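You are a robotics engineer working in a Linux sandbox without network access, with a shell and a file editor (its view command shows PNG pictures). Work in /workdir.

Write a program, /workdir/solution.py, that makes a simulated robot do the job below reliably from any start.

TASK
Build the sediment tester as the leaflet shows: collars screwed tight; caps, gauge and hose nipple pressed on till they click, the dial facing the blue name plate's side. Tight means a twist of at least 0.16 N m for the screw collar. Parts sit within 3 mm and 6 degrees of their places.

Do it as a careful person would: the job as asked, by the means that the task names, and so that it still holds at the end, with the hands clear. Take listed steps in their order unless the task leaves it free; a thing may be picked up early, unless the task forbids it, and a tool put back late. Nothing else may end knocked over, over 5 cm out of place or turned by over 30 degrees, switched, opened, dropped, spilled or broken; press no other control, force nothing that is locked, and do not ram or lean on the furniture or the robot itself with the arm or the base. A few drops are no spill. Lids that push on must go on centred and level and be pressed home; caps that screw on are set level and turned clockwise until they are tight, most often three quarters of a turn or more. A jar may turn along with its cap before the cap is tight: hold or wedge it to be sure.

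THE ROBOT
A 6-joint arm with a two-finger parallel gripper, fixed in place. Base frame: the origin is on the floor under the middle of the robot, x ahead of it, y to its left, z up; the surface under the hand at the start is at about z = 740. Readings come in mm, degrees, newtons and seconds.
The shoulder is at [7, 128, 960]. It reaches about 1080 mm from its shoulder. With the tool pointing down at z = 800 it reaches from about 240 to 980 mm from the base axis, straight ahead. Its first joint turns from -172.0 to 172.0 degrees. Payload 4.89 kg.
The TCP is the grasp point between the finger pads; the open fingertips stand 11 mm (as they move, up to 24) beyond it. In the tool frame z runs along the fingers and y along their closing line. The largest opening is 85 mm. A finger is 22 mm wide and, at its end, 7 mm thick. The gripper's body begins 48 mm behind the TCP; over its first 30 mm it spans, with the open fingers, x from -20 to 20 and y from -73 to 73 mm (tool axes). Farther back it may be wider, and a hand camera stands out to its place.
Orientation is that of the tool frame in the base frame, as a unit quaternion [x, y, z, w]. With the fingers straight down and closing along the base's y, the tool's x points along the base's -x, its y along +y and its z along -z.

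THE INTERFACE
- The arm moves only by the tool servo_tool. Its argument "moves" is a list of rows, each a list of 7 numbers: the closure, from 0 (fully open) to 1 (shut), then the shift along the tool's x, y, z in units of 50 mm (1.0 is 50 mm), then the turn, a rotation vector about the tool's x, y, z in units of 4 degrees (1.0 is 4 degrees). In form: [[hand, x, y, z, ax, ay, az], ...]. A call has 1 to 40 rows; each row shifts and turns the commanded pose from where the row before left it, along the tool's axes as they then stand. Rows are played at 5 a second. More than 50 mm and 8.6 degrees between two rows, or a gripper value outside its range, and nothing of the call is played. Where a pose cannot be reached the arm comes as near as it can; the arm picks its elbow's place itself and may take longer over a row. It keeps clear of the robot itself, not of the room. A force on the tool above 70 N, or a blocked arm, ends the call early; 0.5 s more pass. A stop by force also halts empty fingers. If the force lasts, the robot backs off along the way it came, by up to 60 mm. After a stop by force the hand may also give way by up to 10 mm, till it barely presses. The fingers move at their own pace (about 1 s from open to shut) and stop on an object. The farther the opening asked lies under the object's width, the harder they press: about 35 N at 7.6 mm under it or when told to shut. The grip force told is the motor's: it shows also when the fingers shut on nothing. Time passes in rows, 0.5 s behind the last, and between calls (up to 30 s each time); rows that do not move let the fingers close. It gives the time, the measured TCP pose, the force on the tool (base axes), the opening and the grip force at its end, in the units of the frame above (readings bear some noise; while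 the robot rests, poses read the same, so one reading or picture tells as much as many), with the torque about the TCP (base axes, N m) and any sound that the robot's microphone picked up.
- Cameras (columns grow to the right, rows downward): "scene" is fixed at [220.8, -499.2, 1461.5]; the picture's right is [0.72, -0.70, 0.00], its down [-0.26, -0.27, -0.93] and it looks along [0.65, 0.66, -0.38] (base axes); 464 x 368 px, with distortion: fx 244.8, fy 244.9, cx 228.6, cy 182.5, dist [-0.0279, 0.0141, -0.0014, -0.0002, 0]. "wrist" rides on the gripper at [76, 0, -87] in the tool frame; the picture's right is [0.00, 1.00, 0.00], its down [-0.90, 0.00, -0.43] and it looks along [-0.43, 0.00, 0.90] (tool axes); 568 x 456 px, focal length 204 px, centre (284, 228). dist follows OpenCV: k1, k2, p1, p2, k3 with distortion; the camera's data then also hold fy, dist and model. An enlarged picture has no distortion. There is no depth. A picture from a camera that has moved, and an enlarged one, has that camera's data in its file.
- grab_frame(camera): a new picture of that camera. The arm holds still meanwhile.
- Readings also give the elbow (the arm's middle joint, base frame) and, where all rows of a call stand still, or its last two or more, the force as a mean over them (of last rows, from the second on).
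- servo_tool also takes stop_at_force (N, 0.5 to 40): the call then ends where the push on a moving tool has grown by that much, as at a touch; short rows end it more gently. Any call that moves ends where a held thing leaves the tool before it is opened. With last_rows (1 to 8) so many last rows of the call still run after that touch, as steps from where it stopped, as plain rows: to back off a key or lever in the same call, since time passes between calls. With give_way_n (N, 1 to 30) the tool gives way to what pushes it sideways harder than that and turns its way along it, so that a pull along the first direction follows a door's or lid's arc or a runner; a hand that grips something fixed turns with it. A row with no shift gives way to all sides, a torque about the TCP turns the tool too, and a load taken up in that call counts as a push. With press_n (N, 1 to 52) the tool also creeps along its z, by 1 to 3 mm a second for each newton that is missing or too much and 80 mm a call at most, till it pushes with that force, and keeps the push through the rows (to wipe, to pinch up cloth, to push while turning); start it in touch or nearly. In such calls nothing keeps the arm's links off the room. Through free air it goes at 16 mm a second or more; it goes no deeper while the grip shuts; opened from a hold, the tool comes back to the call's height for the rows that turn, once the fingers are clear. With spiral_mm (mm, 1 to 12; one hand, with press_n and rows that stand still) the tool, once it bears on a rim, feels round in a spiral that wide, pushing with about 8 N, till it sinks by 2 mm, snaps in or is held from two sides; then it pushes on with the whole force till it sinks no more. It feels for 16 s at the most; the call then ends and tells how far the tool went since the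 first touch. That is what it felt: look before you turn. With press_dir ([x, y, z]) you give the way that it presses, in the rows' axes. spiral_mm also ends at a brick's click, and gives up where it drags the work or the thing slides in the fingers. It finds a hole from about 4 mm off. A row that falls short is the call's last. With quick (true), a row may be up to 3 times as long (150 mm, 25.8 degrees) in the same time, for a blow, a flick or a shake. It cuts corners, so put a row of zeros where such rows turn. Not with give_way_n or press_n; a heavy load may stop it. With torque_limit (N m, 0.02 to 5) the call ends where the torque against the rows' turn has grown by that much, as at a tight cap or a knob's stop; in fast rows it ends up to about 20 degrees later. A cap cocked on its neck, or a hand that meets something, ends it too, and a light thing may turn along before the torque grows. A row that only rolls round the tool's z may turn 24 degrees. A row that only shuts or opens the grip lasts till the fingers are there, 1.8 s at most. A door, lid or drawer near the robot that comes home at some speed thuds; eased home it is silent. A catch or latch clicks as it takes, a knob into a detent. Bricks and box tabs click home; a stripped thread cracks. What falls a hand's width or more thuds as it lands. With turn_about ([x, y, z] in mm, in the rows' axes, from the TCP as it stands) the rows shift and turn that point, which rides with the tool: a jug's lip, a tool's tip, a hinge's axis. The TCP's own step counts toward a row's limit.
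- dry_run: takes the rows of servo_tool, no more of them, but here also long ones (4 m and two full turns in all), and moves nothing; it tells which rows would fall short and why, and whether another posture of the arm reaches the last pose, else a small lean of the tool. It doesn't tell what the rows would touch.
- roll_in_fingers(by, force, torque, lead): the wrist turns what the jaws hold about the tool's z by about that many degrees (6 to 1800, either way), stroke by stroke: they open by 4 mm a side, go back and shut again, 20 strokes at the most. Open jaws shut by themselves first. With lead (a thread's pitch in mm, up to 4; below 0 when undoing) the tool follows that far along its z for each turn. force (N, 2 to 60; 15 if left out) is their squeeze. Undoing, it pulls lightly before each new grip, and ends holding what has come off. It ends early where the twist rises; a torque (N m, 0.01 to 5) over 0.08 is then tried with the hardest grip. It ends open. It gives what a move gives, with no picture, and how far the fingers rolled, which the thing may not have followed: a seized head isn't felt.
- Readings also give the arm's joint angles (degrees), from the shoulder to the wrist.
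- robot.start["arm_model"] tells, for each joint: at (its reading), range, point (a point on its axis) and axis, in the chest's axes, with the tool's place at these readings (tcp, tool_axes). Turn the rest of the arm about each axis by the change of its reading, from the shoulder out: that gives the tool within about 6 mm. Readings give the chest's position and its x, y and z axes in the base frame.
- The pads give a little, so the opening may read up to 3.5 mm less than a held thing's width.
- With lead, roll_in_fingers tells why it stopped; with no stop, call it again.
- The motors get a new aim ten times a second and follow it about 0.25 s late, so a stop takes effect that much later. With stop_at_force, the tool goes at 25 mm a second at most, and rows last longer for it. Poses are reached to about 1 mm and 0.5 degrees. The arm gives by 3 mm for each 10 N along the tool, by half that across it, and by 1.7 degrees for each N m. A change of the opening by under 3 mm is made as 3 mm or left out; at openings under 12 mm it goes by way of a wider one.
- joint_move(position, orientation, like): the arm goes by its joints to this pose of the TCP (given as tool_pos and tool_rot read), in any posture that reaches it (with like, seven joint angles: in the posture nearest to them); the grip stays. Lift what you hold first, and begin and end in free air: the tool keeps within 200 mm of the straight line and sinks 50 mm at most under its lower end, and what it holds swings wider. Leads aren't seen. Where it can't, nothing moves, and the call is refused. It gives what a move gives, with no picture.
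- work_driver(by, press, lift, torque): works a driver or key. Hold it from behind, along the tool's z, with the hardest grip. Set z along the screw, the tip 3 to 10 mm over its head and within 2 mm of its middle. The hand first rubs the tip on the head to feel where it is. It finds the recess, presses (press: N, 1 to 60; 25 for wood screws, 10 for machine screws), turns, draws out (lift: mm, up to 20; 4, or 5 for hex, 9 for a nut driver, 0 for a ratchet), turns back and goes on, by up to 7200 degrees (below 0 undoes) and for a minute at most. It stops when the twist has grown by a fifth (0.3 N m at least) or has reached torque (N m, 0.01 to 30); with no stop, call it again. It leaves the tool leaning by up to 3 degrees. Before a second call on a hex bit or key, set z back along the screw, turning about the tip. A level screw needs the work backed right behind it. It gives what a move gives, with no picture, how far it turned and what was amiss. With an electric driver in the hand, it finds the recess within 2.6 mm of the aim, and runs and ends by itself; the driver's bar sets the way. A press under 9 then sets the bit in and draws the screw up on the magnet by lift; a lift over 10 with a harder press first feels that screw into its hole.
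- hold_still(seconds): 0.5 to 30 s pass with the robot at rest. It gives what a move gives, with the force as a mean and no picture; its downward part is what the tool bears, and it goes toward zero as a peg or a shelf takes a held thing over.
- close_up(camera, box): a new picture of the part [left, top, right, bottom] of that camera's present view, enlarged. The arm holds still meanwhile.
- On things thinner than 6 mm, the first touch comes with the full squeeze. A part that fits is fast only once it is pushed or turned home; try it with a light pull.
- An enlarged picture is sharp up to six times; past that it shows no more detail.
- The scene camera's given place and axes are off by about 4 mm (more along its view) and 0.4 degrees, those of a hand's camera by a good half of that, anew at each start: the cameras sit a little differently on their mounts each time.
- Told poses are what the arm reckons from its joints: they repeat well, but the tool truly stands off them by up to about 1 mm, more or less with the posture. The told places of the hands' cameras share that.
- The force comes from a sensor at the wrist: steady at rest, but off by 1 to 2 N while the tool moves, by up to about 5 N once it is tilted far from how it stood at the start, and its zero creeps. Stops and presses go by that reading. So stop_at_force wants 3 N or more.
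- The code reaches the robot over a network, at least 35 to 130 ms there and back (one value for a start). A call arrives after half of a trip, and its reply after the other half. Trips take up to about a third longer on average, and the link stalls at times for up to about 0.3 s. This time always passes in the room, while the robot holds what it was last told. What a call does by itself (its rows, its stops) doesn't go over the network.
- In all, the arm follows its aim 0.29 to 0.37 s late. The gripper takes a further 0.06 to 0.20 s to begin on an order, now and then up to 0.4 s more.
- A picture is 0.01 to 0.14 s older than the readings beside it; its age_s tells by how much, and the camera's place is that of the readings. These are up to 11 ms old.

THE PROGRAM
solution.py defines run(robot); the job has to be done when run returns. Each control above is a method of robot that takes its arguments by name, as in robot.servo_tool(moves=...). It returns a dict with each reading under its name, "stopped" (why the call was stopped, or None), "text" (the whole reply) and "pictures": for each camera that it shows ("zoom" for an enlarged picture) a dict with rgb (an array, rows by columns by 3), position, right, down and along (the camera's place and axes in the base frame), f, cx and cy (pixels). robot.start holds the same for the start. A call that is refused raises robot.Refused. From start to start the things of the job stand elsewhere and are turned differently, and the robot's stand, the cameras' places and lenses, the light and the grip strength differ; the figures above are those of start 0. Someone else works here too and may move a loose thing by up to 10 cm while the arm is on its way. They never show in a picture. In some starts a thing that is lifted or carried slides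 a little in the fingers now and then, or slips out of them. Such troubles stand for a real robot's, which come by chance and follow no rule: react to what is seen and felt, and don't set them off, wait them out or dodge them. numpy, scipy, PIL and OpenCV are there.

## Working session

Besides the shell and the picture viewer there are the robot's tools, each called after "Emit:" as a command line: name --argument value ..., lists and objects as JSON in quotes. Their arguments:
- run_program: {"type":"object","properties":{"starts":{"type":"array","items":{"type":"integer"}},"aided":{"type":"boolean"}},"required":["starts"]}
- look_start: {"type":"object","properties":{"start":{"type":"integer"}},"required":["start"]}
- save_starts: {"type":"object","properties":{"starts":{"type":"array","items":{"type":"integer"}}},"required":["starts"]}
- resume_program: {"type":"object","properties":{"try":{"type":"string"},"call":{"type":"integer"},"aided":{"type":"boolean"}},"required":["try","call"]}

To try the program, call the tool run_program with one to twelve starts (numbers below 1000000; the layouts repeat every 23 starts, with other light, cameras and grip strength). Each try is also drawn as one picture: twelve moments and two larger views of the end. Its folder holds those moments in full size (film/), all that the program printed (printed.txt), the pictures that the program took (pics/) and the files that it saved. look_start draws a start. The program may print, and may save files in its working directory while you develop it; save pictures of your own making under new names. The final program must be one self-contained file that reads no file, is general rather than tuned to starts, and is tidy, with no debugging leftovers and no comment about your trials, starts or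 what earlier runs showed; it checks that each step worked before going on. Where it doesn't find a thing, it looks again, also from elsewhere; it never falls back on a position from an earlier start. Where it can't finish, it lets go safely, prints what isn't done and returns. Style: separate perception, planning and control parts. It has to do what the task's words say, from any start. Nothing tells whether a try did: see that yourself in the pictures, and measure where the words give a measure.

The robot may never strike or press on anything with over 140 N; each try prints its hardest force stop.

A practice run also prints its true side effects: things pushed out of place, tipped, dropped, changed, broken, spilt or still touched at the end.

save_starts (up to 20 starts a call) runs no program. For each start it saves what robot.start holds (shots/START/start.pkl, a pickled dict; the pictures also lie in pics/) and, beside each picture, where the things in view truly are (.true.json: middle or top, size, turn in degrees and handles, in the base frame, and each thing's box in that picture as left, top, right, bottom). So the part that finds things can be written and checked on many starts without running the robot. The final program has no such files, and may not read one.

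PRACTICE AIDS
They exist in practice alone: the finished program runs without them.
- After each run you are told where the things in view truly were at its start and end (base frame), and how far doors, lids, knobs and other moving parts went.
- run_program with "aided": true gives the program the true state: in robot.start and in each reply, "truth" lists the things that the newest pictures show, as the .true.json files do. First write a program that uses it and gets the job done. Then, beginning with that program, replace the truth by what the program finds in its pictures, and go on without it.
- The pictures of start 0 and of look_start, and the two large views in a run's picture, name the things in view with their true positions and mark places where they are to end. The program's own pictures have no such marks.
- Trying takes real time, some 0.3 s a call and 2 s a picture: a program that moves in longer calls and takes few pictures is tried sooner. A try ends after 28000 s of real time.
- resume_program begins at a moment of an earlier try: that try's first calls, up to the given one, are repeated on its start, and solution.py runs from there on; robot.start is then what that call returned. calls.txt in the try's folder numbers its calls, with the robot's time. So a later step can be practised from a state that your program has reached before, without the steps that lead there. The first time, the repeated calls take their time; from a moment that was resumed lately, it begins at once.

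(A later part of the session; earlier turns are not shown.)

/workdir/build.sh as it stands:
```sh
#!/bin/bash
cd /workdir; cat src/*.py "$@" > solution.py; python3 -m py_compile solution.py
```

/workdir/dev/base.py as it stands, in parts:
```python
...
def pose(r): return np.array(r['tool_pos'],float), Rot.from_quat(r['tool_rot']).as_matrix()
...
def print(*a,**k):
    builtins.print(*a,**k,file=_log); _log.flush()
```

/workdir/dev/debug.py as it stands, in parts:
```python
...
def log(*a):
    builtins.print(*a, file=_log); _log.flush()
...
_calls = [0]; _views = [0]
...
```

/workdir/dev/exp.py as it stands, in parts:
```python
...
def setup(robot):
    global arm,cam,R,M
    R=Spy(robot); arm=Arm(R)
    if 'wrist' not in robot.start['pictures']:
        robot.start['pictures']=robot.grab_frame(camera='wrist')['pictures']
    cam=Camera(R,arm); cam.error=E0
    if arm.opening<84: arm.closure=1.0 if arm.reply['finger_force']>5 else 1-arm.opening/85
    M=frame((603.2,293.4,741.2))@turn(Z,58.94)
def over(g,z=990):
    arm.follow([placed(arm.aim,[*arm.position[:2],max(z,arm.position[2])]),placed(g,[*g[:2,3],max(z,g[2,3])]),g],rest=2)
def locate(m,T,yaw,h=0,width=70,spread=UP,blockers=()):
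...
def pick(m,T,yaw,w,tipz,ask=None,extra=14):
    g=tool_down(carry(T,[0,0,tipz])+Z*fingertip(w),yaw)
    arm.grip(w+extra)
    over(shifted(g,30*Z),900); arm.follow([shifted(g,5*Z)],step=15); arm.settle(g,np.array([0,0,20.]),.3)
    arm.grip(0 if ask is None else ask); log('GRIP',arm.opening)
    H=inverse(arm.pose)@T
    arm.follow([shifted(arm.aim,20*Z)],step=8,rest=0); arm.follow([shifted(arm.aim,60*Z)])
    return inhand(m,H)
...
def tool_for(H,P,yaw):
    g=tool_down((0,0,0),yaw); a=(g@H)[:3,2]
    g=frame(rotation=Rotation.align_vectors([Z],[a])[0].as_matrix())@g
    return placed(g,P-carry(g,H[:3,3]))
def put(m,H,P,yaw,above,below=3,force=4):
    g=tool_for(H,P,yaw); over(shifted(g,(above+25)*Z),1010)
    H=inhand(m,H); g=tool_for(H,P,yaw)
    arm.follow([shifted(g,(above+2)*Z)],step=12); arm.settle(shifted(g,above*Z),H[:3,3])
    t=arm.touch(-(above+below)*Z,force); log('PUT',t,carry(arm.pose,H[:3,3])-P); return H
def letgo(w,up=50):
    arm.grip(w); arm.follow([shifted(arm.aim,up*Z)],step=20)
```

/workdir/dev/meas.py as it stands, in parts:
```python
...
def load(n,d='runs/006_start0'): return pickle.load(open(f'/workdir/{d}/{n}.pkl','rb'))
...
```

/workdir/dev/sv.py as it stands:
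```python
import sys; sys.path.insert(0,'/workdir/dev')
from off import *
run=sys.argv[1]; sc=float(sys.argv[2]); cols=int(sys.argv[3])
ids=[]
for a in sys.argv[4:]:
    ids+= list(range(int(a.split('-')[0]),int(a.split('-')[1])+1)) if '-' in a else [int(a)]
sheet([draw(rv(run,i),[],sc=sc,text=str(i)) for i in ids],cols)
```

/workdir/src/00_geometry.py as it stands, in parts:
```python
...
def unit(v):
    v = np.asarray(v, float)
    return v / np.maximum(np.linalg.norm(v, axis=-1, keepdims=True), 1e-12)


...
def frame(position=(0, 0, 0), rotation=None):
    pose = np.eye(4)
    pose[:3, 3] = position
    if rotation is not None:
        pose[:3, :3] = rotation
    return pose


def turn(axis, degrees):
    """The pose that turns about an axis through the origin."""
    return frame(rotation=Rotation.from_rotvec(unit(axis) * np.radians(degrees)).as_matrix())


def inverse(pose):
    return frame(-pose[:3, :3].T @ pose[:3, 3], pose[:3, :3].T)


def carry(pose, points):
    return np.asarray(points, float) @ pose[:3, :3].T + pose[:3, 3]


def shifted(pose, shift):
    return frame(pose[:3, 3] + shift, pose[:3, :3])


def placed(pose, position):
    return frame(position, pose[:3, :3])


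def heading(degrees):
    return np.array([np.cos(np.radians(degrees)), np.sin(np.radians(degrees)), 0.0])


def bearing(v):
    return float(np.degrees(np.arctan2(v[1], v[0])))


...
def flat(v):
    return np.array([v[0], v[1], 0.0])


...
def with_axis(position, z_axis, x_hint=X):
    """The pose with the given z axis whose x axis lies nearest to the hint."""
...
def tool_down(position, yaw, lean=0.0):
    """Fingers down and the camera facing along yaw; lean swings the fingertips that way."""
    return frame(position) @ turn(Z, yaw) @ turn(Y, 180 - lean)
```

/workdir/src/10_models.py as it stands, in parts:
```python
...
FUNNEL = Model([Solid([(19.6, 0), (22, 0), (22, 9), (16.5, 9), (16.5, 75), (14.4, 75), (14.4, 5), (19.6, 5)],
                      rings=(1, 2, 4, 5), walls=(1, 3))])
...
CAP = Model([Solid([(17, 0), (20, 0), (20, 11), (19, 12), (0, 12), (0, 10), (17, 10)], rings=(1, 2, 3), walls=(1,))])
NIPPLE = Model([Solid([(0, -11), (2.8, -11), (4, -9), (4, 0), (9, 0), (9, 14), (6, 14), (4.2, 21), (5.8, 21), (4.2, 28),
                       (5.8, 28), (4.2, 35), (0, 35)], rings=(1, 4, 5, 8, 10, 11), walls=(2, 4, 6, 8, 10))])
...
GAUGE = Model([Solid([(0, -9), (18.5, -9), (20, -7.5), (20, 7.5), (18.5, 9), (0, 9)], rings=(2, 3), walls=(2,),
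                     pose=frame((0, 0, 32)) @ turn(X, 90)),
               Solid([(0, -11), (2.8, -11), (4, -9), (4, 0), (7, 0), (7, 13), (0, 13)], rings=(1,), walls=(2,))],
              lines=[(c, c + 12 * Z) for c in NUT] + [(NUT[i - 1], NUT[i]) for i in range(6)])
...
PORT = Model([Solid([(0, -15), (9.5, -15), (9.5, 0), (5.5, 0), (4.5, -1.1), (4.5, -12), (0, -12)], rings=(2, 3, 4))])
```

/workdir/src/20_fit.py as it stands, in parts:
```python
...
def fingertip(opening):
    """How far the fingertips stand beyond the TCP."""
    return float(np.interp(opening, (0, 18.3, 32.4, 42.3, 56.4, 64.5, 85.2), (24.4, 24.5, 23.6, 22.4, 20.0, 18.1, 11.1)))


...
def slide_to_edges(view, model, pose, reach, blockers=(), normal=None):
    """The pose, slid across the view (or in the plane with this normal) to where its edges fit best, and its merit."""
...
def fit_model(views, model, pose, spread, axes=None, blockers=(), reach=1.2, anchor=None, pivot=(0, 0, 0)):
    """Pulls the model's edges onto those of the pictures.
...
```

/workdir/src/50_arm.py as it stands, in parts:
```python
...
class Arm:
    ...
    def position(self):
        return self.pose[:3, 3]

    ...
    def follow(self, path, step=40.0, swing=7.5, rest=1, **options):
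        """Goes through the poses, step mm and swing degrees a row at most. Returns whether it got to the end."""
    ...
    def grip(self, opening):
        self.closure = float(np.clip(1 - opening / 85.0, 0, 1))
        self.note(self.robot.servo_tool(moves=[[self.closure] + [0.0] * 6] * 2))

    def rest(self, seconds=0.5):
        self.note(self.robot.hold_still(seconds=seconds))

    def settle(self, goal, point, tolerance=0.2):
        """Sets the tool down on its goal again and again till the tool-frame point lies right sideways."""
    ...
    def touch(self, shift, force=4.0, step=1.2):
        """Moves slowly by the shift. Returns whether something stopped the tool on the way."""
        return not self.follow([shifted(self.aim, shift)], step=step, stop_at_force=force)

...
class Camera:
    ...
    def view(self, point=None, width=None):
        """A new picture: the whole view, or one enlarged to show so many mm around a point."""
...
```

```bash
cd /workdir; cut -c1-250 runs/017_start0/log.txt | grep -v '^   view'
```

```text
   #0 t167 [603.7 292.9 862.1] F [-0.4  0.3  0.5] Tz 0.0 w 55.5 34.2 2.34 times; it has an f, cx and cy of its own
J [ 15.7  26.5 100.6 127.2  89.9  46.4] ['stopped', 'text', 't', 'tool_pos', 'tool_rot', 'wrist_force', 'wrist_torque', 'grip_width', 'finger_force', 'joint angles', 'elbow', 'chest position', 'chest axes', '2.34 times; it has an f, cx and cy of its 
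COL [ 0.22 -0.27 -2.11] [-0. -0.  1.] 0.7849462365591398
   #2 t169 [603.7 292.9 862.1] F [-0.2  0.1  0.2] Tz -0.02 w 63.6 0.1
   #3 t172 [603.8 292.8 862.1] F [0.3 0.3 0. ] Tz 0.0 w 63.6 0.0
J [  15.7   26.5  100.6  127.3   89.9 -150.2]
   #4 t174 [603.8 292.9 862.3] F [0.4 0.4 0.1] Tz -0.01 w 55.2 33.8
GRIP 55.2
   #5 t176 [603.5 292.6 861.8] F [-1.1 -0.2  4.5] Tz 0.04 w 55.2 33.9
TURN 0 0 -90.2 [603.5 292.6 861.8] [-0.02, 0.05, 0.04] 
   #6 t179 [603.2 292.7 861.1] F [-0.5  0.2  5.2] Tz 0.04 w 55.2 33.6
TURN 0 1 -30.2 [603.2 292.7 861.1] [-0.08, 0.14, 0.04] 
   #7 t182 [603.1 293.1 860.6] F [-2.6  1.9  4.5] Tz 0.02 w 55.2 33.8
TURN 0 2 29.8 [603.1 293.1 860.6] [-0.07, 0.1, 0.02] 
   #8 t184 [603.2 293.3 860. ] F [-2.7  1.5  5.9] Tz 0.03 w 55.2 34.2
TURN 0 3 90.0 [603.2 293.3 860. ] [-0.03, 0.04, 0.03] 
   #9 t187 [603.6 293.  859.5] F [0.  3.2 4.9] Tz 0.03 w 55.2 33.3
TURN 0 4 149.6 [603.6 293.  859.5] [0.06, 0.08, 0.03] 
COL [-0.2  -0.22 -4.72] [ 0.01 -0.    1.  ] 0.7790055248618785
   #11 t189 [603.6 293.1 859.5] F [ 0.1 -0.2  0.3] Tz 0.0 w 63.3 0.0
   #12 t193 [603.2 292.7 858.1] F [-0.3  0.3  0.6] Tz -0.01 w 63.3 0.2
J [  15.8   26.8  100.9  128.    90.1 -149.7]
   #13 t194 [603.3 292.9 858.4] F [-1.1  1.5  1. ] Tz -0.02 w 55.2 34.4
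GRIP 55.2
   #14 t197 [603.5 292.9 857.9] F [-2.9  1.7  5.4] Tz 0.03 w 55.2 34.4
TURN 1 0 -90.0 [603.5 292.9 857.9] [0.01, 0.07, 0.03] 
   #15 t200 [603.6 293.1 857.4] F [-1.2  0.8  4.3] Tz 0.03 w 55.2 34.1
TURN 1 1 -29.8 [603.6 293.1 857.4] [-0.15, 0.03, 0.03] 
   #16 t202 [603.6 293.  856.9] F [-1.1  0.7  4.5] Tz 0.02 w 55.2 33.7
TURN 1 2 30.3 [603.6 293.  856.9] [-0.12, 0.05, 0.02] 
   #17 t205 [603.5 292.6 856.6] F [-0.2  0.   4.7] Tz 0.05 w 55.2 33.6
TURN 1 3 89.9 [603.5 292.6 856.6] [-0.03, 0.2, 0.05] 
   #18 t207 [603.4 292.6 856.1] F [-0.6 -0.6  5.2] Tz 0.01 w 55.2 34.0
TURN 1 4 150.1 [603.4 292.6 856.1] [0.04, 0.16, 0.01] 
COL [-0.02 -0.19 -7.1 ] [0.01 0.   1.  ] 0.7374301675977654
   #20 t210 [603.4 292.6 856.1] F [ 0.6 -0.6  0.8] Tz -0.01 w 63.3 0.1
   #21 t214 [603.8 292.7 854.2] F [ 0.5  0.1 -0.4] Tz -0.01 w 63.3 0.1
J [  15.7   27.2  101.   128.4   89.9 -150.3]
   #22 t215 [603.9 292.8 854.4] F [ 0.4  0.1 -0. ] Tz -0.02 w 55.2 34.1
GRIP 55.2
   #23 t218 [603.5 292.5 853.9] F [-1.8  0.   5.2] Tz 0.02 w 55.2 33.9
TURN 2 0 -90.0 [603.5 292.5 853.9] [-0.07, 0.0, 0.02] 
   #24 t220 [603.2 292.7 853.4] F [-0.5  1.4  0.8] Tz -0.3 w 55.2 33.9 stopped in row 9: the torque grew by the amount asked; the commanded pose is now the measured one
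TURN 2 1 -34.6 [603.2 292.7 853.4] [-0.16, -0.08, -0.3] 
COL [ 0.15  0.   -7.84] [-0. -0.  1.] 0.8192090395480226
```

```bash
cd /workdir && cat > /tmp/e.py <<'EOF'
def run(robot):
    setup(robot)
    arm.follow([shifted(arm.aim,1.5*Z)@turn(Z,30)],swing=6)
    for k in range(45):
        arm.follow([arm.aim@turn(Z,3)],swing=3,rest=1)
        log('TURN',k,arm.joints[5],arm.position[2],arm.reply['wrist_torque'],arm.force)
        if k==12 or (arm.reply['wrist_torque'][2]>.25 and 'done' not in dir()):
            done=1
            arm.rest(2); arm.grip(63); arm.grip(0)
        if 'crack' in arm.reply['text']: break
EOF
./build.sh dev/debug.py dev/exp.py /tmp/e.py
```

```text
(no output)
```

Emit:
resume_program --try "017_start0" --call 23

```text
start 0: the program ran to its end; ended at 95 s after 50 calls; force stops 0; side effects: none; picture: runs/018_start0/film.png
truly, at the start (base frame, mm): tester manifold middle [603.0, 293.0, 780.0], turned 59.0 degrees; pad support middle [361.0, 628.0, 752.0], turned 85.0 degrees; cotton pad middle [342.0, 446.0, 771.0], turned -43.0 degrees; filter funnel middle [869.0, 109.0, 797.0], turned -44.0 degrees; pad support middle [489.0, 505.0, 758.0], turned -43.0 degrees; cotton pad middle [391.0, 400.0, 771.0], turned -43.0 degrees; filter funnel middle [930.0, 49.0, 797.0], turned -44.0 degrees; pad support middle [584.0, 492.0, 752.0], turned 77.0 degrees; cotton pad middle [441.0, 353.0, 771.0], turned -43.0 degrees; filter funnel middle [991.0, -10.0, 797.0], turned -44.0 degrees; screw collar middle [819.0, 57.0, 774.0], turned -44.0 degrees; dust cap middle [391.0, 499.0, 766.0], turned -43.0 degrees; screw collar middle [880.0, -2.0, 774.0], turned -44.0 degrees; dust cap middle [440.0, 452.0, 766.0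], turned -43.0 degrees; screw collar middle [941.0, -62.0, 774.0], turned -44.0 degrees; dust cap middle [490.0, 406.0, 766.0], turned -43.0 degrees
truly, at the end (base frame, mm): tester manifold middle [603.0, 293.0, 780.0], turned 59.0 degrees; pad support middle [361.0, 628.0, 752.0], turned 85.0 degrees; cotton pad middle [342.0, 446.0, 771.0], turned -43.0 degrees; filter funnel middle [869.0, 109.0, 797.0], turned -44.0 degrees; pad support middle [603.0, 293.0, 818.0], turned 173.0 degrees; cotton pad middle [391.0, 400.0, 771.0], turned -43.0 degrees; filter funnel middle [930.0, 49.0, 797.0], turned -44.0 degrees; pad support middle [584.0, 492.0, 752.0], turned 77.0 degrees; cotton pad middle [441.0, 353.0, 771.0], turned -43.0 degrees; filter funnel middle [991.0, -10.0, 797.0], turned -44.0 degrees; screw collar middle [819.0, 57.0, 774.0], turned -44.0 degrees; dust cap middle [391.0, 499.0, 766.0], turned -43.0 degrees; screw collar middle [880.0, -2.0, 774.0], turned -44.0 degrees; dust cap middle [440.0, 452.0, 766.0], turned -43.0 degrees; screw collar middle [941.0, -62.0, 774.0], turned -44.0 degrees; dust cap middle [490.0, 406.0, 766.0], turned -43.0 degrees
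```

```bash
cd /workdir; cut -c1-150 runs/018_start0/log.txt | grep -E 'TURN|sound|crack|stopped|w 6'; head -3 runs/017_start0/calls.txt;  tail -3 runs/017_start0/calls.txt
```

```text
TURN 0 79.9 865.1 [-0.13, 0.06, 0.0] [ 0.3  0.8 -0.8]
TURN 1 82.9 864.7 [-0.09, 0.09, 0.0] [ 0.5  0.7 -1.1]
TURN 2 85.8 865.1 [0.11, 0.0, 0.02] [-0.1 -1.  -0.5]
TURN 3 88.6 864.9 [0.03, -0.02, 0.0] [-0.2 -0.4 -0.6]
TURN 4 91.7 864.7 [0.02, 0.05, -0.01] [ 0.1 -0.3 -0.4]
TURN 5 94.9 865.1 [-0.02, -0.02, 0.01] [-0.2  0.1 -0.5]
TURN 6 97.6 865.0 [0.02, -0.02, -0.01] [-0.1 -0.1 -1.2]
TURN 7 100.7 864.8 [0.03, 0.08, 0.0] [ 0.5 -0.1 -0.3]
TURN 8 103.9 864.6 [-0.04, 0.06, 0.0] [ 0.2  0.2 -0.7]
TURN 9 106.6 865.2 [0.05, 0.07, 0.0] [ 0.5 -0.4 -0.5]
TURN 10 109.7 865.0 [0.13, 0.05, -0.02] [ 0.2 -1.  -0.6]
TURN 11 112.9 864.8 [0.05, 0.05, 0.0] [ 0.3 -0.4 -0.3]
TURN 12 115.7 864.7 [0.02, 0.04, -0.01] [ 0.2 -0.2 -0.7]
   #16 t56 [603.5 293.2 864.7] F [ 0.2 -0.3  0. ] Tz -0.01 w 62.7 0.0
TURN 13 118.8 864.7 [0.05, 0.06, 0.03] [ 0.3 -0.4 -0.4]
TURN 14 121.5 864.7 [-0.07, 0.05, -0.01] [ 0.3  0.4 -0.5]
TURN 15 124.7 864.7 [0.04, 0.03, 0.0] [ 0.  -0.4 -0.3]
TURN 16 127.9 864.7 [-0.06, 0.0, 0.0] [-0.1  0.3 -0.3]
TURN 17 130.6 864.7 [-0.07, -0.02, -0.01] [-0.1  0.5  0.3]
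TURN 18 133.7 864.7 [-0.04, -0.01, -0.01] [-0.1  0.2  0. ]
TURN 19 136.9 864.7 [0.05, 0.05, -0.01] [ 0.2 -0.4 -0.4]
TURN 20 139.9 864.7 [0.02, -0.09, -0.01] [-0.7 -0.3  0. ]
TURN 21 142.7 864.7 [-0.09, -0.04, 0.01] [-0.4  0.5 -0.4]
TURN 22 145.9 864.7 [0.06, 0.06, -0.02] [ 0.3 -0.5  0. ]
TURN 23 148.8 864.8 [0.08, -0.06, 0.01] [-0.4 -0.6  0.7]
TURN 24 151.9 864.8 [-0.01, 0.07, -0.01] [ 0.4  0.  -0.1]
TURN 25 155.0 864.9 [-0.02, -0.02, 0.01] [-0.2  0.1  0.1]
TURN 26 157.7 864.9 [-0.01, 0.09, -0.01] [ 0.5 -0.1 -0.2]
TURN 27 160.8 864.9 [-0.03, 0.05, 0.0] [0.2 0.2 0. ]
TURN 28 163.6 864.9 [-0.12, 0.15, 0.01] [1.1 0.7 0. ]
TURN 29 166.6 864.9 [-0.09, 0.11, 0.0] [0.6 0.5 0. ]
TURN 30 169.7 864.9 [-0.07, 0.16, 0.0] [1.  0.4 0.5]
TURN 31 172.9 864.9 [-0.01, 0.09, 0.0] [ 0.5  0.  -0.7]
TURN 32 175.5 865.1 [0.05, 0.07, -0.01] [ 0.5 -0.5 -0.4]
TURN 33 175.5 865.2 [0.04, 0.09, 0.0] [ 0.6 -0.4 -0.6]
TURN 34 175.1 865.5 [-0.16, 0.08, 0.01] [0.5 0.8 0.2]
TURN 35 175.5 865.0 [-0.11, 0.11, 0.02] [0.6 0.7 0. ]
TURN 36 175.2 865.4 [0.0, 0.04, -0.01] [ 0.2  0.  -0.5]
TURN 37 175.6 865.3 [0.01, 0.08, -0.01] [ 0.5 -0.2 -0.4]
TURN 38 175.3 865.4 [-0.02, -0.03, 0.0] [-0.4  0.1  0.2]
TURN 39 175.1 865.5 [-0.18, 0.03, 0.02] [ 0.   1.4 -0.4]
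TURN 40 175.4 865.4 [-0.12, 0.07, -0.01] [ 0.3  0.8 -0.5]
TURN 41 175.1 865.3 [-0.05, 0.08, 0.0] [ 0.3  0.4 -0.6]
TURN 42 175.5 865.6 [-0.02, 0.08, 0.0] [ 0.4  0.  -0.5]
TURN 43 175.2 865.3 [-0.1, 0.07, 0.01] [ 0.3  0.7 -0.1]
TURN 44 175.5 865.7 [-0.06, 0.02, 0.01] [ 0.   0.3 -0.7]
1 3.0 s servo_tool
2 3.0 s close_up
3 4.8 s servo_tool
131 217.8 s servo_tool
132 220.2 s servo_tool
133 220.3 s close_up
```

Emit:
resume_program --try "017_start0" --call 131

```text
start 0: the program ran to its end; ended at 284 s after 53 calls; force stops 0; side effects: sd collar0 is still touched; picture: runs/019_start0/film.png
truly, at the start (base frame, mm): tester manifold middle [603.0, 293.0, 780.0], turned 59.0 degrees; pad support middle [361.0, 628.0, 752.0], turned 85.0 degrees; cotton pad middle [342.0, 446.0, 771.0], turned -43.0 degrees; filter funnel middle [869.0, 109.0, 797.0], turned -44.0 degrees; pad support middle [489.0, 505.0, 758.0], turned -43.0 degrees; cotton pad middle [391.0, 400.0, 771.0], turned -43.0 degrees; filter funnel middle [930.0, 49.0, 797.0], turned -44.0 degrees; pad support middle [584.0, 492.0, 752.0], turned 77.0 degrees; cotton pad middle [441.0, 353.0, 771.0], turned -43.0 degrees; filter funnel middle [991.0, -10.0, 797.0], turned -44.0 degrees; screw collar middle [819.0, 57.0, 774.0], turned -44.0 degrees; dust cap middle [391.0, 499.0, 766.0], turned -43.0 degrees; screw collar middle [880.0, -2.0, 774.0], turned -44.0 degrees; dust cap middle [440.0, 452.0, 766.0], turned -43.0 degrees; screw collar middle [941.0, -62.0, 774.0], turned -44.0 degrees; dust cap middle [490.0, 406.0, 766.0], turned -43.0 degrees
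truly, at the end (base frame, mm): tester manifold middle [603.0, 292.0, 780.0], turned 59.0 degrees; pad support middle [361.0, 628.0, 752.0], turned 85.0 degrees; cotton pad middle [342.0, 446.0, 771.0], turned -43.0 degrees; filter funnel middle [603.0, 292.0, 863.0], turned -82.0 degrees; cotton pad middle [391.0, 400.0, 771.0], turned -42.0 degrees; filter funnel middle [930.0, 49.0, 797.0], turned -44.0 degrees; pad support middle [584.0, 492.0, 752.0], turned 77.0 degrees; cotton pad middle [441.0, 353.0, 771.0], turned -43.0 degrees; filter funnel middle [991.0, -10.0, 797.0], turned -44.0 degrees; screw collar middle [603.0, 292.0, 826.0], turned -125.0 degrees; dust cap middle [391.0, 499.0, 766.0], turned -43.0 degrees; screw collar middle [880.0, -2.0, 774.0], turned -44.0 degrees; dust cap middle [440.0, 452.0, 766.0], turned -43.0 degrees; screw collar middle [941.0, -62.0, 774.0], turned -44.0 degrees; dust cap middle [490.0, 406.0, 766.0], turned -43.0 degrees; vacuum gauge middle [744.0, -53.0, 749.0], turned -157.0 degrees
```

```bash
cd /workdir; cut -c1-150 runs/019_start0/log.txt | grep -E 'TURN|sound|crack|stopped|w 6' | sed 's/\] \[.*//'
```

```text
TURN 0 -57.1 853.7 [0.08, 0.07, 0.05
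TURN 1 -54.1 853.6 [-0.07, -0.02, 0.09
TURN 2 -51.1 853.6 [0.0, 0.08, 0.1
TURN 3 -48.3 853.6 [-0.05, 0.06, 0.14
TURN 4 -45.4 853.6 [0.04, 0.05, 0.18
TURN 5 -42.4 853.5 [-0.03, 0.07, 0.2
TURN 6 -39.3 853.5 [-0.11, -0.08, 0.26
   #10 t232 [603.1 292.5 853. ] F [-0.1  0.3 -0.2] Tz -0.01 w 63.3 0.1
TURN 7 -36.3 853.1 [-0.03, -0.05, 0.21
TURN 8 -33.3 852.9 [-0.03, 0.08, 0.12
TURN 9 -30.7 852.9 [-0.11, 0.05, 0.3
TURN 10 -27.5 852.8 [-0.06, -0.01, 0.29
TURN 11 -24.6 852.8 [-0.1, 0.06, 0.37
TURN 12 -22.7 852.7 [-0.09, 0.01, 0.93
   #19 t244 [604.1 292.  853. ] F [-0.8  0.4 -0.1] Tz -0.01 w 63.6 0.2
TURN 13 -20.4 852.9 [0.08, 0.13, 1.1
TURN 14 -16.8 852.6 [0.03, -0.03, 0.89
TURN 15 -13.5 852.5 [-0.01, -0.04, 0.81
TURN 16 -10.3 852.5 [-0.05, 0.08, 0.75
TURN 17 -7.3 852.5 [-0.11, 0.07, 0.67
TURN 18 -4.1 852.5 [-0.03, 0.05, 0.53
TURN 19 -0.7 852.6 [-0.05, -0.08, 0.39
TURN 20 2.7 852.7 [0.02, 0.04, 0.12
TURN 21 5.3 852.9 [-0.01, 0.06, 0.38
TURN 22 7.2 852.9 [-0.04, 0.03, 0.97
TURN 23 9.7 852.8 [0.02, -0.07, 1.11
TURN 24 13.4 852.7 [0.02, -0.03, 0.88
TURN 25 16.6 852.6 [0.01, 0.01, 0.79
TURN 26 19.6 852.6 [-0.06, 0.0, 0.77
TURN 27 22.8 852.6 [0.01, 0.11, 0.66
TURN 28 26.1 852.6 [-0.11, 0.05, 0.49
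TURN 29 29.2 852.7 [-0.12, 0.13, 0.38
TURN 30 32.7 852.8 [-0.06, 0.01, 0.09
TURN 31 35.4 852.9 [-0.01, 0.04, 0.36
TURN 32 37.3 852.9 [-0.02, -0.01, 1.0
TURN 33 40.0 852.8 [-0.03, 0.03, 1.08
TURN 34 43.6 852.7 [0.04, 0.03, 0.89
TURN 35 46.5 852.6 [0.03, -0.03, 0.87
TURN 36 49.8 852.6 [0.01, 0.04, 0.78
TURN 37 52.8 852.6 [-0.03, 0.02, 0.65
TURN 38 56.0 852.6 [-0.04, 0.04, 0.5
TURN 39 59.6 852.7 [-0.12, 0.08, 0.33
TURN 40 62.8 852.9 [-0.01, 0.06, 0.08
TURN 41 65.3 852.9 [-0.02, -0.05, 0.32
TURN 42 67.2 853.0 [-0.01, -0.07, 0.98
TURN 43 70.1 852.8 [0.01, 0.04, 1.12
TURN 44 73.5 852.7 [-0.11, -0.03, 0.94
```

```bash
cd /workdir
cat > /tmp/e.py <<'EOF'
def creep(n,H,P):
    for k in range(n):
        arm.follow([shifted(arm.aim,-1.2*Z)],rest=1)
        log('CREEP',k,carry(arm.pose,H[:3,3])-P,arm.force,arm.clicked)
        if arm.force[2]>38: break
    arm.follow([shifted(arm.aim,arm.force[2]*.3*Z)],step=3)
    for k in range(3):
        arm.follow([shifted(arm.aim,.8*Z)],rest=1); log('PULL',carry(arm.pose,H[:3,3])-P,arm.force)
    arm.follow([shifted(arm.aim,-2.4*Z)],step=3)
def grasp_at(m,T,g,w,extra=10):
    arm.grip(w+extra); back=-g[:3,2]
    over(shifted(g,50*back),950); arm.follow([shifted(g,5*back)],step=15); arm.settle(g,np.array([0,0,20.]),.3)
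    arm.grip(0); log('GRIP',arm.opening); H=inverse(arm.pose)@T
    arm.follow([shifted(arm.aim,20*Z)],step=8,rest=0); arm.follow([shifted(arm.aim,60*Z)]); return H
def inhand2(m,H):
    v=cam.view(carry(arm.pose@H,m.skin.mean(0)),75)
    f=fit_model([v],m,v.tool@H,np.array([2,1,2,3,5,3]),axes=v.tool,pivot=m.skin.mean(0),reach=2)
    H2=inverse(v.tool)@f.pose; log('HAND',H[:3,3],H[:3,2],'->',H2[:3,3],H2[:3,2],f.support); return H2
def look(m,T):
    c=carry(T,m.skin.mean(0)); vs=[]
    for k,(d,sl) in enumerate(((170,0),(170,35))):
        over(cam.tool_for(c,d,0,0,sl),850); vs.append(cam.view(c,85))
    T,_=slide_to_edges(vs[0],m,T,8,normal=Z)
    f=fit_model(vs,m,T,np.array([5,5,2,1,1,10]),pivot=m.skin.mean(0),reach=2.5); log('LOOK',f.pose[:3,3],f.pose[:3,2],f.support); return f.pose
def run(robot):
    setup(robot); yaw=-31
    letgo(64,110)
    F=locate(FUNNEL,frame((603.2,293.3,826.2)),yaw,75,width=110,spread=np.array([3,3,2,2,2,.01])); P=carry(F,[0,0,75])
    T=locate(CAP,frame((390.4,499.9,761)),45,12)
    H=pick(CAP,T,45,40,3)
    H=put(CAP,H,P,yaw,3,8); creep(22,H,P); letgo(52)
    locate(CAP,frame(P-10*Z),yaw,12)
    G=locate(PORT,M@frame((-158,0,58)),yaw,width=40)[:3,3]; N=locate(PORT,M@frame((158,0,58)),yaw,width=40)[:3,3]
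    for m,T,w,Pt in ((NIPPLE,with_axis((751.7,60.5,750),(-.878,-.479,0),(.479,-.878,0)),18,N),(GAUGE,with_axis((754,-71.4,750),(-.42,.907,0),(-.907,-.42,0)),40,G)):
        T=look(m,T); a=T[:3,2]; c=carry(T,[0,0,12 if m is NIPPLE else 32])
        if m is NIPPLE: g=tool_down(c+(fingertip(46)-6)*Z,bearing(a)+90); w0=46
        else: g=tool_down(c+(fingertip(40)-5)*Z,25); w0=40
        log('CALLS',_calls[0])
        H=grasp_at(m,T,g,w0); goal=frame((600,0,c[2]))@turn(Z,(211 if m is NIPPLE else 149)-bearing(a))@frame(-c)@T
        g=goal@inverse(H); over(shifted(g,8*Z),900); arm.touch(-12*Z); letgo(w0+10)
        T=look(m,goal); a=unit(flat(T[:3,2])); c=carry(T,[0,0,8 if m is NIPPLE else 32])
        g=tool_down((0,0,0),bearing(-a),45); g=placed(g,c-g[:3,2]*(fingertip(w)-(4 if m is NIPPLE else 4))+(2.5*Z))
        log('CALLS',_calls[0])
        H=inhand2(m,grasp_at(m,T,g,w))
        ty=59+180-90 if m is GAUGE else 0
        goal=frame(Pt)@turn(Z,59)
        if m is NIPPLE: goal=min((frame(Pt)@turn(Z,s) for s in range(0,360,10)),key=lambda q:(q@inverse(H))[:3,2]@heading(149))
        g=goal@inverse(H); log('PLACE',g[:3,2],g[:3,0]); arm.follow([shifted(arm.aim,150*Z)]); over(shifted(g,40*Z),1000); H=inhand2(m,H); g=goal@inverse(H)
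        arm.follow([shifted(g,16*Z)],step=12); arm.settle(shifted(g,14*Z),H[:3,3]); t=arm.touch(-17*Z); log('PUT',t,carry(arm.pose,H[:3,3])-Pt)
        creep(22,H,Pt); arm.grip(w+12); arm.follow([shifted(arm.aim,-60*arm.aim[:3,2])]); cam.view(Pt+15*Z,90)
EOF
./build.sh dev/debug.py dev/exp.py /tmp/e.py
```

```text
(no output)
```

Emit:
resume_program --try "017_start0" --call 132

```text
start 0: the program ran to its end; ended at 547 s after 220 calls; force stops 0; side effects: none; picture: runs/020_start0/film.png
truly, at the start (base frame, mm): tester manifold middle [603.0, 293.0, 780.0], turned 59.0 degrees; pad support middle [361.0, 628.0, 752.0], turned 85.0 degrees; cotton pad middle [342.0, 446.0, 771.0], turned -43.0 degrees; filter funnel middle [869.0, 109.0, 797.0], turned -44.0 degrees; pad support middle [489.0, 505.0, 758.0], turned -43.0 degrees; cotton pad middle [391.0, 400.0, 771.0], turned -43.0 degrees; filter funnel middle [930.0, 49.0, 797.0], turned -44.0 degrees; pad support middle [584.0, 492.0, 752.0], turned 77.0 degrees; cotton pad middle [441.0, 353.0, 771.0], turned -43.0 degrees; filter funnel middle [991.0, -10.0, 797.0], turned -44.0 degrees; screw collar middle [819.0, 57.0, 774.0], turned -44.0 degrees; dust cap middle [391.0, 499.0, 766.0], turned -43.0 degrees; screw collar middle [880.0, -2.0, 774.0], turned -44.0 degrees; dust cap middle [440.0, 452.0, 766.0], turned -43.0 degrees; screw collar middle [941.0, -62.0, 774.0], turned -44.0 degrees; dust cap middle [490.0, 406.0, 766.0], turned -43.0 degrees
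truly, at the end (base frame, mm): tester manifold middle [603.0, 292.0, 780.0], turned 59.0 degrees; filter funnel middle [603.0, 292.0, 863.0], turned -40.0 degrees; filter funnel middle [920.0, 40.0, 797.0], turned -38.0 degrees; cotton pad middle [441.0, 353.0, 771.0], turned -43.0 degrees; filter funnel middle [986.0, -13.0, 797.0], turned -38.0 degrees; screw collar middle [603.0, 292.0, 826.0], turned -120.0 degrees; dust cap middle [603.0, 292.0, 900.0], turned 141.0 degrees; screw collar middle [875.0, -17.0, 774.0], turned -38.0 degrees; screw collar middle [942.0, -69.0, 774.0], turned -38.0 degrees; dust cap middle [490.0, 406.0, 766.0], turned -43.0 degrees; vacuum gauge middle [719.0, -64.0, 749.0], turned -146.0 degrees; hose nipple middle [730.0, 72.0, 749.0], turned 119.0 degrees; pad board middle [440.0, 452.0, 755.0], turned -43.0 degrees; cool box middle [506.0, 265.0, 447.0], turned -45.0 degrees
```

```bash
cd /workdir; cut -c1-210 runs/020_start0/log.txt | grep -E '^[A-Z]|sound|click|reach|heard'
```

```text
LOC [602.49 293.39 826.41] [ 0.01 -0.    1.  ] 0.75
LOC [390.4  499.68 761.13] [0. 0. 1.] 0.9682203389830508
GRIP 39.9
HAND [-0.2   0.33 25.97] -> [-0.29  0.44 26.37] [ 0.  0. -1.] 0.8622950819672132
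HAND [-0.29  0.44 26.37] -> [-0.31  0.4  26.49] [ 0. -0. -1.] 0.8786885245901639
PUT False [-0.01  0.02 -7.  ]
CREEP 0 [ 0.11  0.17 -7.  ] [-0.2  0.5  4.8] False
CREEP 1 [ 0.21  0.17 -7.1 ] [-0.5  0.1  6.7] False
CREEP 2 [ 0.46  0.16 -7.1 ] [-1.   0.   8.9] False
CREEP 3 [ 1.02  0.09 -7.09] [-0.5  1.  13.1] False
CREEP 4 [ 1.42  0.19 -7.09] [-2.2 -0.1 15.5] False
CREEP 5 [ 1.27  0.18 -7.19] [-0.6 -0.6 16.8] False
   #37 t274 [603.4 292.8 919.6] F [-1.9  0.8 17.8] Tz 0.0 w 39.9 34.1 heard: snap
CREEP 6 [ 0.87  0.01 -8.29] [-1.9  0.8 17.8] False
CREEP 7 [ 0.9   0.19 -8.3 ] [-1.7 -1.7 19.7] False
CREEP 8 [ 1.01  0.04 -8.29] [-2.1  1.  21.9] False
CREEP 9 [ 1.15  0.18 -8.29] [-3.1 -2.  26.6] False
CREEP 10 [ 1.21  0.04 -8.29] [-3.4  0.8 28.4] False
CREEP 11 [ 1.23  0.17 -8.39] [-2.4 -0.5 30.3] False
CREEP 12 [ 1.33  0.27 -8.49] [-2.6 -0.9 32.4] False
CREEP 13 [ 1.39 -0.1  -8.69] [-3.2 -0.9 33.7] False
CREEP 14 [ 1.69  0.   -9.99] [-3.2 -0.9 33.6] False
CREEP 15 [  1.99   0.1  -11.39] [-3.4 -1.2 33.5] False
CREEP 16 [  1.99   0.1  -14.39] [-1.9 -1.1 30.9] False
CREEP 17 [  1.99   0.   -15.29] [-2.1 -0.7 30.1] False
CREEP 18 [  2.09   0.1  -16.59] [-1.9 -0.8 30.7] False
CREEP 19 [  2.29   0.2  -17.69] [-2.3 -0.6 30.1] False
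CREEP 20 [  2.29   0.2  -18.99] [-2.1 -1.6 30. ] False
CREEP 21 [  2.39   0.2  -20.29] [-2.4 -0.9 30.5] False
PULL [  2.07   0.18 -20.29] [2.  0.  8.9]
PULL [  2.07   0.18 -20.29] [1.7 0.2 8.9]
PULL [  1.97   0.18 -20.29] [2.  0.2 6.9]
LOC [604.04 293.44 893.51] [ 0. -0.  1.] 0.9492600422832981
LOC [521.49 158.13 798.81] [-0.  0.  1.] 0.8355704697986577
LOC [685.25 428.32 798.99] [-0.  0.  1.] 0.9143835616438356
LOOK [751.93  60.61 750.03] [-0.87 -0.49 -0.01] 0.6375404530744336
CALLS 75
GRIP 27.3
LOOK [611.36   0.27 749.97] [-0.86 -0.51 -0.01] 0.0
CALLS 96
GRIP 0.0
HAND [-4.16  0.27 27.67] [ 0.71  0.01 -0.7 ] -> [-4.99  0.23 27.23] [ 0.69 -0.   -0.72] 0.15217391304347827
PLACE [ 0.6  -0.35 -0.72] [ 0.62 -0.37  0.69]
HAND [-4.99  0.23 27.23] [ 0.69 -0.   -0.72] -> [-5.84  0.36 26.89] [ 0.7  -0.01 -0.72] 0.2682926829268293
PUT True [-0.01  0.03  0.94]
CREEP 0 [-0.13  0.04  0.93] [-1.9  0.2  0.7] False
CREEP 1 [-0.08  0.12  0.96] [-2.1 -0.2  2.8] False
CREEP 2 [-0.04  0.11  0.89] [-2.6 -0.9  6.5] False
CREEP 3 [-0.12  0.1   0.9 ] [-2.5 -1.1  8.6] False
CREEP 4 [-0.08  0.09  0.93] [-4.9 -0.2 11. ] False
CREEP 5 [-0.09  0.09  0.92] [-5.1 -0.3 12.6] False
CREEP 6 [-0.02  0.13  0.84] [-5.2 -0.7 14.4] False
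CREEP 7 [-0.09  0.06  0.89] [-5.7 -1.2 18.1] False
CREEP 8 [-0.06  0.11  0.88] [-5.7 -1.6 19.9] False
CREEP 9 [-0.05  0.05  0.91] [-6.4 -1.4 21.9] False
CREEP 10 [-0.09  0.03  0.95] [-6.5 -1.7 23.8] False
CREEP 11 [-0.05  0.02  0.88] [-6.4 -2.2 26.1] False
CREEP 12 [0.01 0.16 0.9 ] [-7.2 -2.9 29.8] False
CREEP 13 [-0.08  0.15  0.91] [-7.3 -3.5 31.9] False
CREEP 14 [-0.08  0.15  0.91] [-7.9 -3.7 33.4] False
CREEP 15 [-0.04  0.14  0.83] [-7.7 -4.  35.6] False
CREEP 16 [-0.09  0.22  0.67] [-7.8 -4.2 37.4] False
CREEP 17 [-0.04  0.21  0.7 ] [-8.5 -4.8 39. ] False
PULL [-0.05  0.18  0.65] [-5.4 -0.9 16.2]
PULL [-0.03  0.23  0.64] [-5.3 -0.5 14.2]
PULL [-0.03  0.23  0.64] [-5.1 -0.7 14.6]
   #140 t432 [818.9 -49.5 832.1] F [ 0.3  0.2 -0.1] Tz 0.01 w 30.0 0.0 heard: pop
LOOK [752.1  -78.32 749.94] [-0.43  0.9  -0.  ] 0.13765182186234817
CALLS 143
GRIP 27.3
LOOK [627.12 -14.65 749.95] [-0.86  0.51 -0.  ] 0.0
CALLS 168
GRIP 0.0
HAND [-20.87   0.24  43.14] [ 0.71  0.   -0.71] -> [-20.85   0.26  43.13] [ 0.71  0.   -0.71] 0.017857142857142856
PLACE [ 0.61 -0.37 -0.71] [ 0.61 -0.36  0.71]
HAND [-20.85   0.26  43.13] [ 0.71  0.   -0.71] -> [-20.27   0.12  43.48] [ 0.68 -0.   -0.73] 0.21428571428571427
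PUT False [ 0.32  0.23 -2.66]
CREEP 0 [ 0.42  0.33 -4.36] [-1.9 -0.4 -1.4] False
CREEP 1 [ 0.32  0.43 -5.16] [-1.6 -0.6 -1.4] False
CREEP 2 [ 0.42  0.33 -6.26] [-1.7 -0.8 -1.3] False
CREEP 3 [ 0.42  0.23 -7.06] [-2.  -0.6 -1.4] False
CREEP 4 [ 0.12  0.03 -9.16] [-2.2 -0.7 -1.4] False
CREEP 5 [  0.42   0.13 -10.06] [-2.  -0.7 -1.3] False
CREEP 6 [  0.32   0.23 -11.26] [-1.6 -0.2 -1.8] False
CREEP 7 [  0.12   0.33 -12.26] [-1.8  0.6 -1.2] False
CREEP 8 [ -0.08   0.33 -13.96] [-2.1  0.2 -1.5] False
CREEP 9 [  0.12   0.23 -14.86] [-1.5  0.4 -1. ] False
CREEP 10 [  0.22   0.23 -15.76] [-1.3  0.4 -1.6] False
CREEP 11 [  0.32   0.13 -17.56] [-1.3 -0.4 -1.3] False
CREEP 12 [  1.12  -0.67 -18.66] [-1.5 -0.3 -1.3] False
CREEP 13 [  0.72  -0.77 -19.66] [-1.6 -0.5 -1.5] False
CREEP 14 [  0.92  -0.37 -20.66] [-1.8  0.1 -1.4] False
CREEP 15 [  1.03  -0.69 -21.23] [-2.2 -0.9  2. ] False
CREEP 16 [  1.04  -0.63 -21.21] [-1.9 -1.4  4.4] False
CREEP 17 [  1.1   -0.64 -21.17] [-2.2 -1.6  6.5] False
CREEP 18 [  1.14  -0.59 -21.24] [-2.6 -2.1  9.4] False
CREEP 19 [  1.25  -0.61 -21.21] [-3.  -2.4 14.1] False
CREEP 20 [  1.2   -0.72 -21.17] [-3.1 -2.4 16.4] False
CREEP 21 [  1.11  -0.69 -21.2 ] [-2.5 -3.2 18.9] False
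PULL [  0.86  -0.55 -21.3 ] [-1.8 -1.2  4.6]
PULL [  0.84  -0.61 -21.22] [-1.7 -0.9  1.8]
PULL [  0.88  -0.53 -21.23] [-1.5 -0.2 -0.9]
```

```bash
cd /workdir && grep -n -B8 -A4 'GRIP 27.3' runs/020_start0/log.txt | cut -c1-200; python3 dev/sv.py 020 .5 6 11-24
```

```text
116-   #79 t333 [742.4  55.1 763.2] F [3.  0.5 5.4] Tz 0.02 w 59.7 2.6
117-   #80 t334 [741.   55.  763.4] F [1.1 1.7 4.9] Tz 0.0 w 59.1 2.0
118-   #81 t336 [741.2  54.5 763.5] F [0.6 0.4 3.4] Tz 0.01 w 59.1 1.4
119-   #82 t337 [741.3  55.  763.9] F [-0.3  0.7  4. ] Tz 0.01 w 59.1 0.7
120-   #83 t338 [741.1  54.8 764.9] F [-0.5  0.4  3.7] Tz 0.01 w 59.1 0.7
121-   #84 t339 [741.5  54.1 765.1] F [1.7 0.7 5.4] Tz 0.03 w 59.1 2.1
122-   #85 t340 [741.2  54.9 765.1] F [0.4 1.3 4.9] Tz 0.01 w 59.1 1.8
123-   #86 t346 [740.3  54.6 764.3] F [-0.4  1.   4.2] Tz -0.02 w 27.3 22.3
124:GRIP 27.3
125-   #87 t348 [740.3  54.1 783.3] F [-0.1  0.1 -0.4] Tz -0.01 w 27.3 21.6
126-   #88 t349 [741.   54.2 843.3] F [-0.5 -0.1 -0.2] Tz -0.02 w 27.3 22.1
127-   #89 t352 [604.5   0.2 771.8] F [ 0.2 -0.2 -0.1] Tz 0.0 w 27.3 22.0
128-   #90 t355 [604.5   0.3 764.6] F [0.1 0.  1.5] Tz 0.01 w 27.3 21.9 stopped in row 9: the force on the tool changed by as much as was asked; the commanded pose now lies on the row's line, as far a
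--
219-   #151 t447 [737.6 -49.1 766.4] F [-2.   0.9  4.5] Tz 0.0 w 53.7 1.8
220-   #152 t449 [738.6 -49.9 766.7] F [-0.3  0.8  4.3] Tz 0.03 w 53.7 1.5
221-   #153 t450 [738.4 -49.1 766.7] F [-0.3  0.3  4.2] Tz -0.01 w 53.7 1.8
222-   #154 t451 [738.  -49.4 766.6] F [-1.2  1.2  4.5] Tz 0.01 w 53.7 1.9
223-   #155 t452 [739.1 -49.4 766.8] F [1.8 2.3 4.3] Tz -0.02 w 53.7 1.0
224-   #156 t453 [737.9 -48.9 766.8] F [-1.4  0.6  4.7] Tz -0.01 w 53.7 1.7
225-   #157 t454 [738.  -49.2 767.2] F [-1.4  1.3  4.6] Tz 0.0 w 53.7 1.8
226-   #158 t458 [738.  -50.8 767.8] F [-2.  -2.   5.7] Tz -0.01 w 27.3 21.7
227:GRIP 27.3
228-   #159 t459 [738.4 -49.5 784.1] F [ 0.3 -0.1  0.6] Tz 0.0 w 27.3 22.0 stopped in row 3: the held thing left the tool; the commanded pose is now the measured one
229-   #160 t460 [738.4 -49.6 844.2] F [ 0.1 -0.1  1.2] Tz -0.03 w 27.3 22.4
230-   #161 t464 [600.3  -1.8 775.8] F [ 0.6 -0.   0. ] Tz -0.01 w 27.3 21.9
231-   #162 t467 [600.2  -1.5 764.6] F [-0.6 -0.6  2.9] Tz 0.01 w 27.3 22.1
```

View /tmp/m.png

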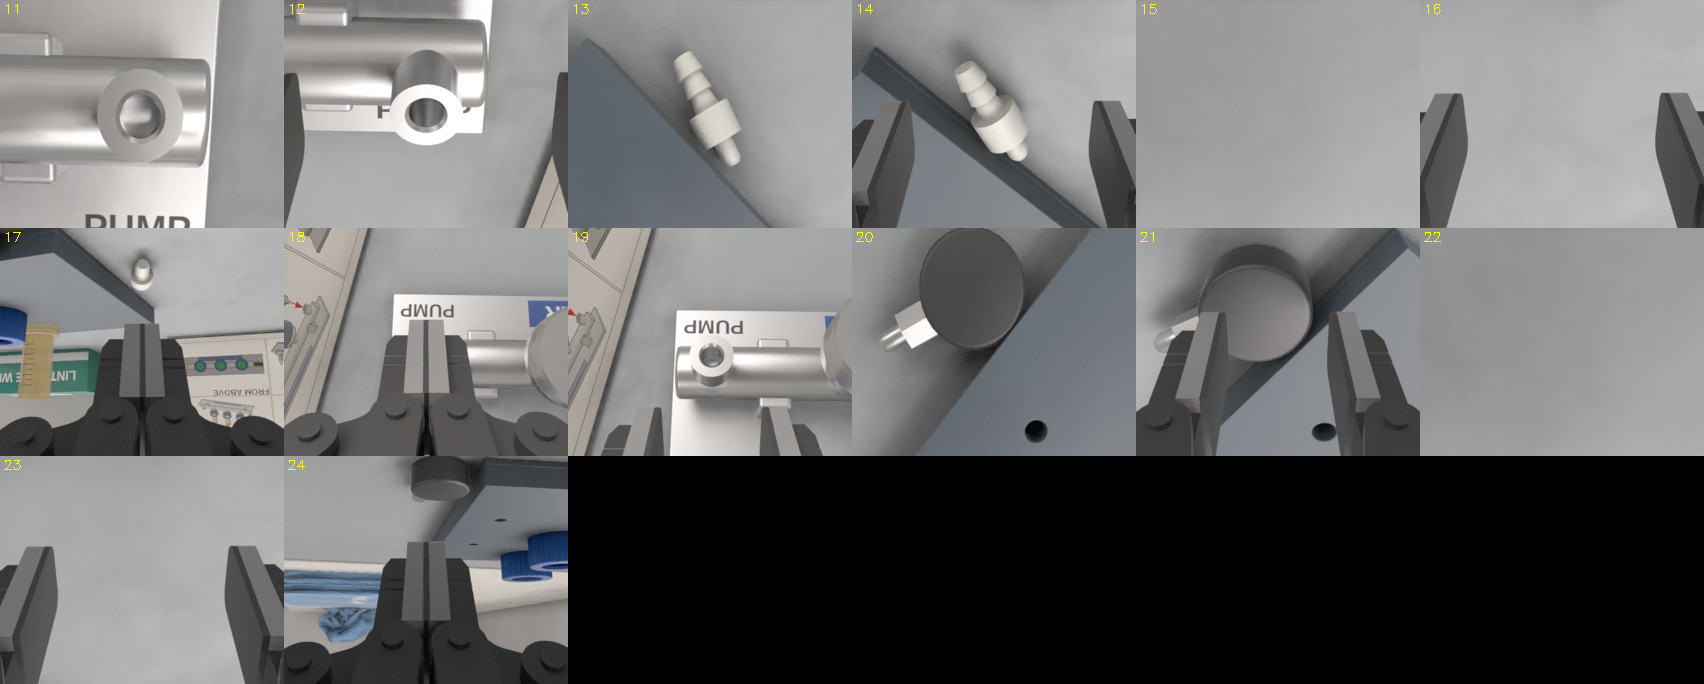

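```bash
cd /workdir
python3 - <<'EOF'
import pickle,numpy as np,glob
for s in (0,7,15):
    d=pickle.load(open(f'/workdir/shots/{s}/start.pkl','rb'))
    if s==0: print(d['arm_model'])
    print(s,d['chest position'],d['chest axes'],d['tool_pos'],d['joint angles'])
import json
T=[];
for s in range(23):
    d=pickle.load(open(f'/workdir/shots/{s}/start.pkl','rb')); T.append(d['tool_pos']+d['chest position'])
print(np.min(T,0),np.max(T,0))
EOF
```

```text
{'at': [22.51, 11.32, 0.0, 86.49, 97.98, 89.96, 22.46], 'range': [[-170.0, 170.0], [-95.0, 112.0], [0.0, 0.0], [2.0, 164.0], [-66.0, 273.0], [-170.0, 170.0], [-175.0, 175.0]], 'point': [[60.0, 0.0, 0.0], [7.2, 127.5, 0.0], [7.2, 127.5, 0.0], [134.4, 38.4, 416.7], [493.2, 187.1, 363.5], [444.5, 304.4, 363.5], [537.2, 342.8, 263.8]], 'axis': [[0.0, 0.0, 1.0], [-0.3828, 0.9238, 0.0], [0.0, 0.0, 0.0], [-0.3828, 0.9238, 0.0], [0.3828, -0.9238, 0.0], [-0.9238, -0.3828, -0.0029], [0.0024, 0.0018, -1.0]], 'slides': [False, False, False, False, False, False, False], 'tcp': [537.5, 343.1, 121.7], 'tool_axes': [[-1.0, -0.0007, -0.0024], [-0.0008, 1.0, 0.0018], [0.0024, 0.0018, -1.0]]}
0 [0.1, -0.1, 960.0] [[1.0, 0.0, 0.0], [0.0, 1.0, 0.0], [0.0, 0.0, 1.0]] [537.5, 343.2, 1081.8] [22.5, 11.3, 0.0, 86.5, 98.0, 90.0, 22.5]
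7 [-0.2, -0.1, 960.1] [[1.0, 0.0, 0.0], [0.0, 1.0, 0.0], [0.0, 0.0, 1.0]] [486.2, 195.1, 1072.0] [8.0, -5.0, 0.0, 105.2, 100.2, 90.0, 8.0]
15 [-0.0, 0.1, 960.0] [[1.0, 0.0, 0.0], [0.0, 1.0, 0.0], [0.0, 0.0, 1.0]] [523.5, 200.8, 1097.1] [8.1, -0.3, 0.0, 97.0, 96.8, 90.0, 8.1]
[ 1.9540e+02 -2.0440e+02  1.0045e+03 -2.0000e-01 -2.0000e-01  9.5970e+02] [6.0180e+02 5.8870e+02 1.1082e+03 2.0000e-01 1.0000e-01 9.6020e+02]
```

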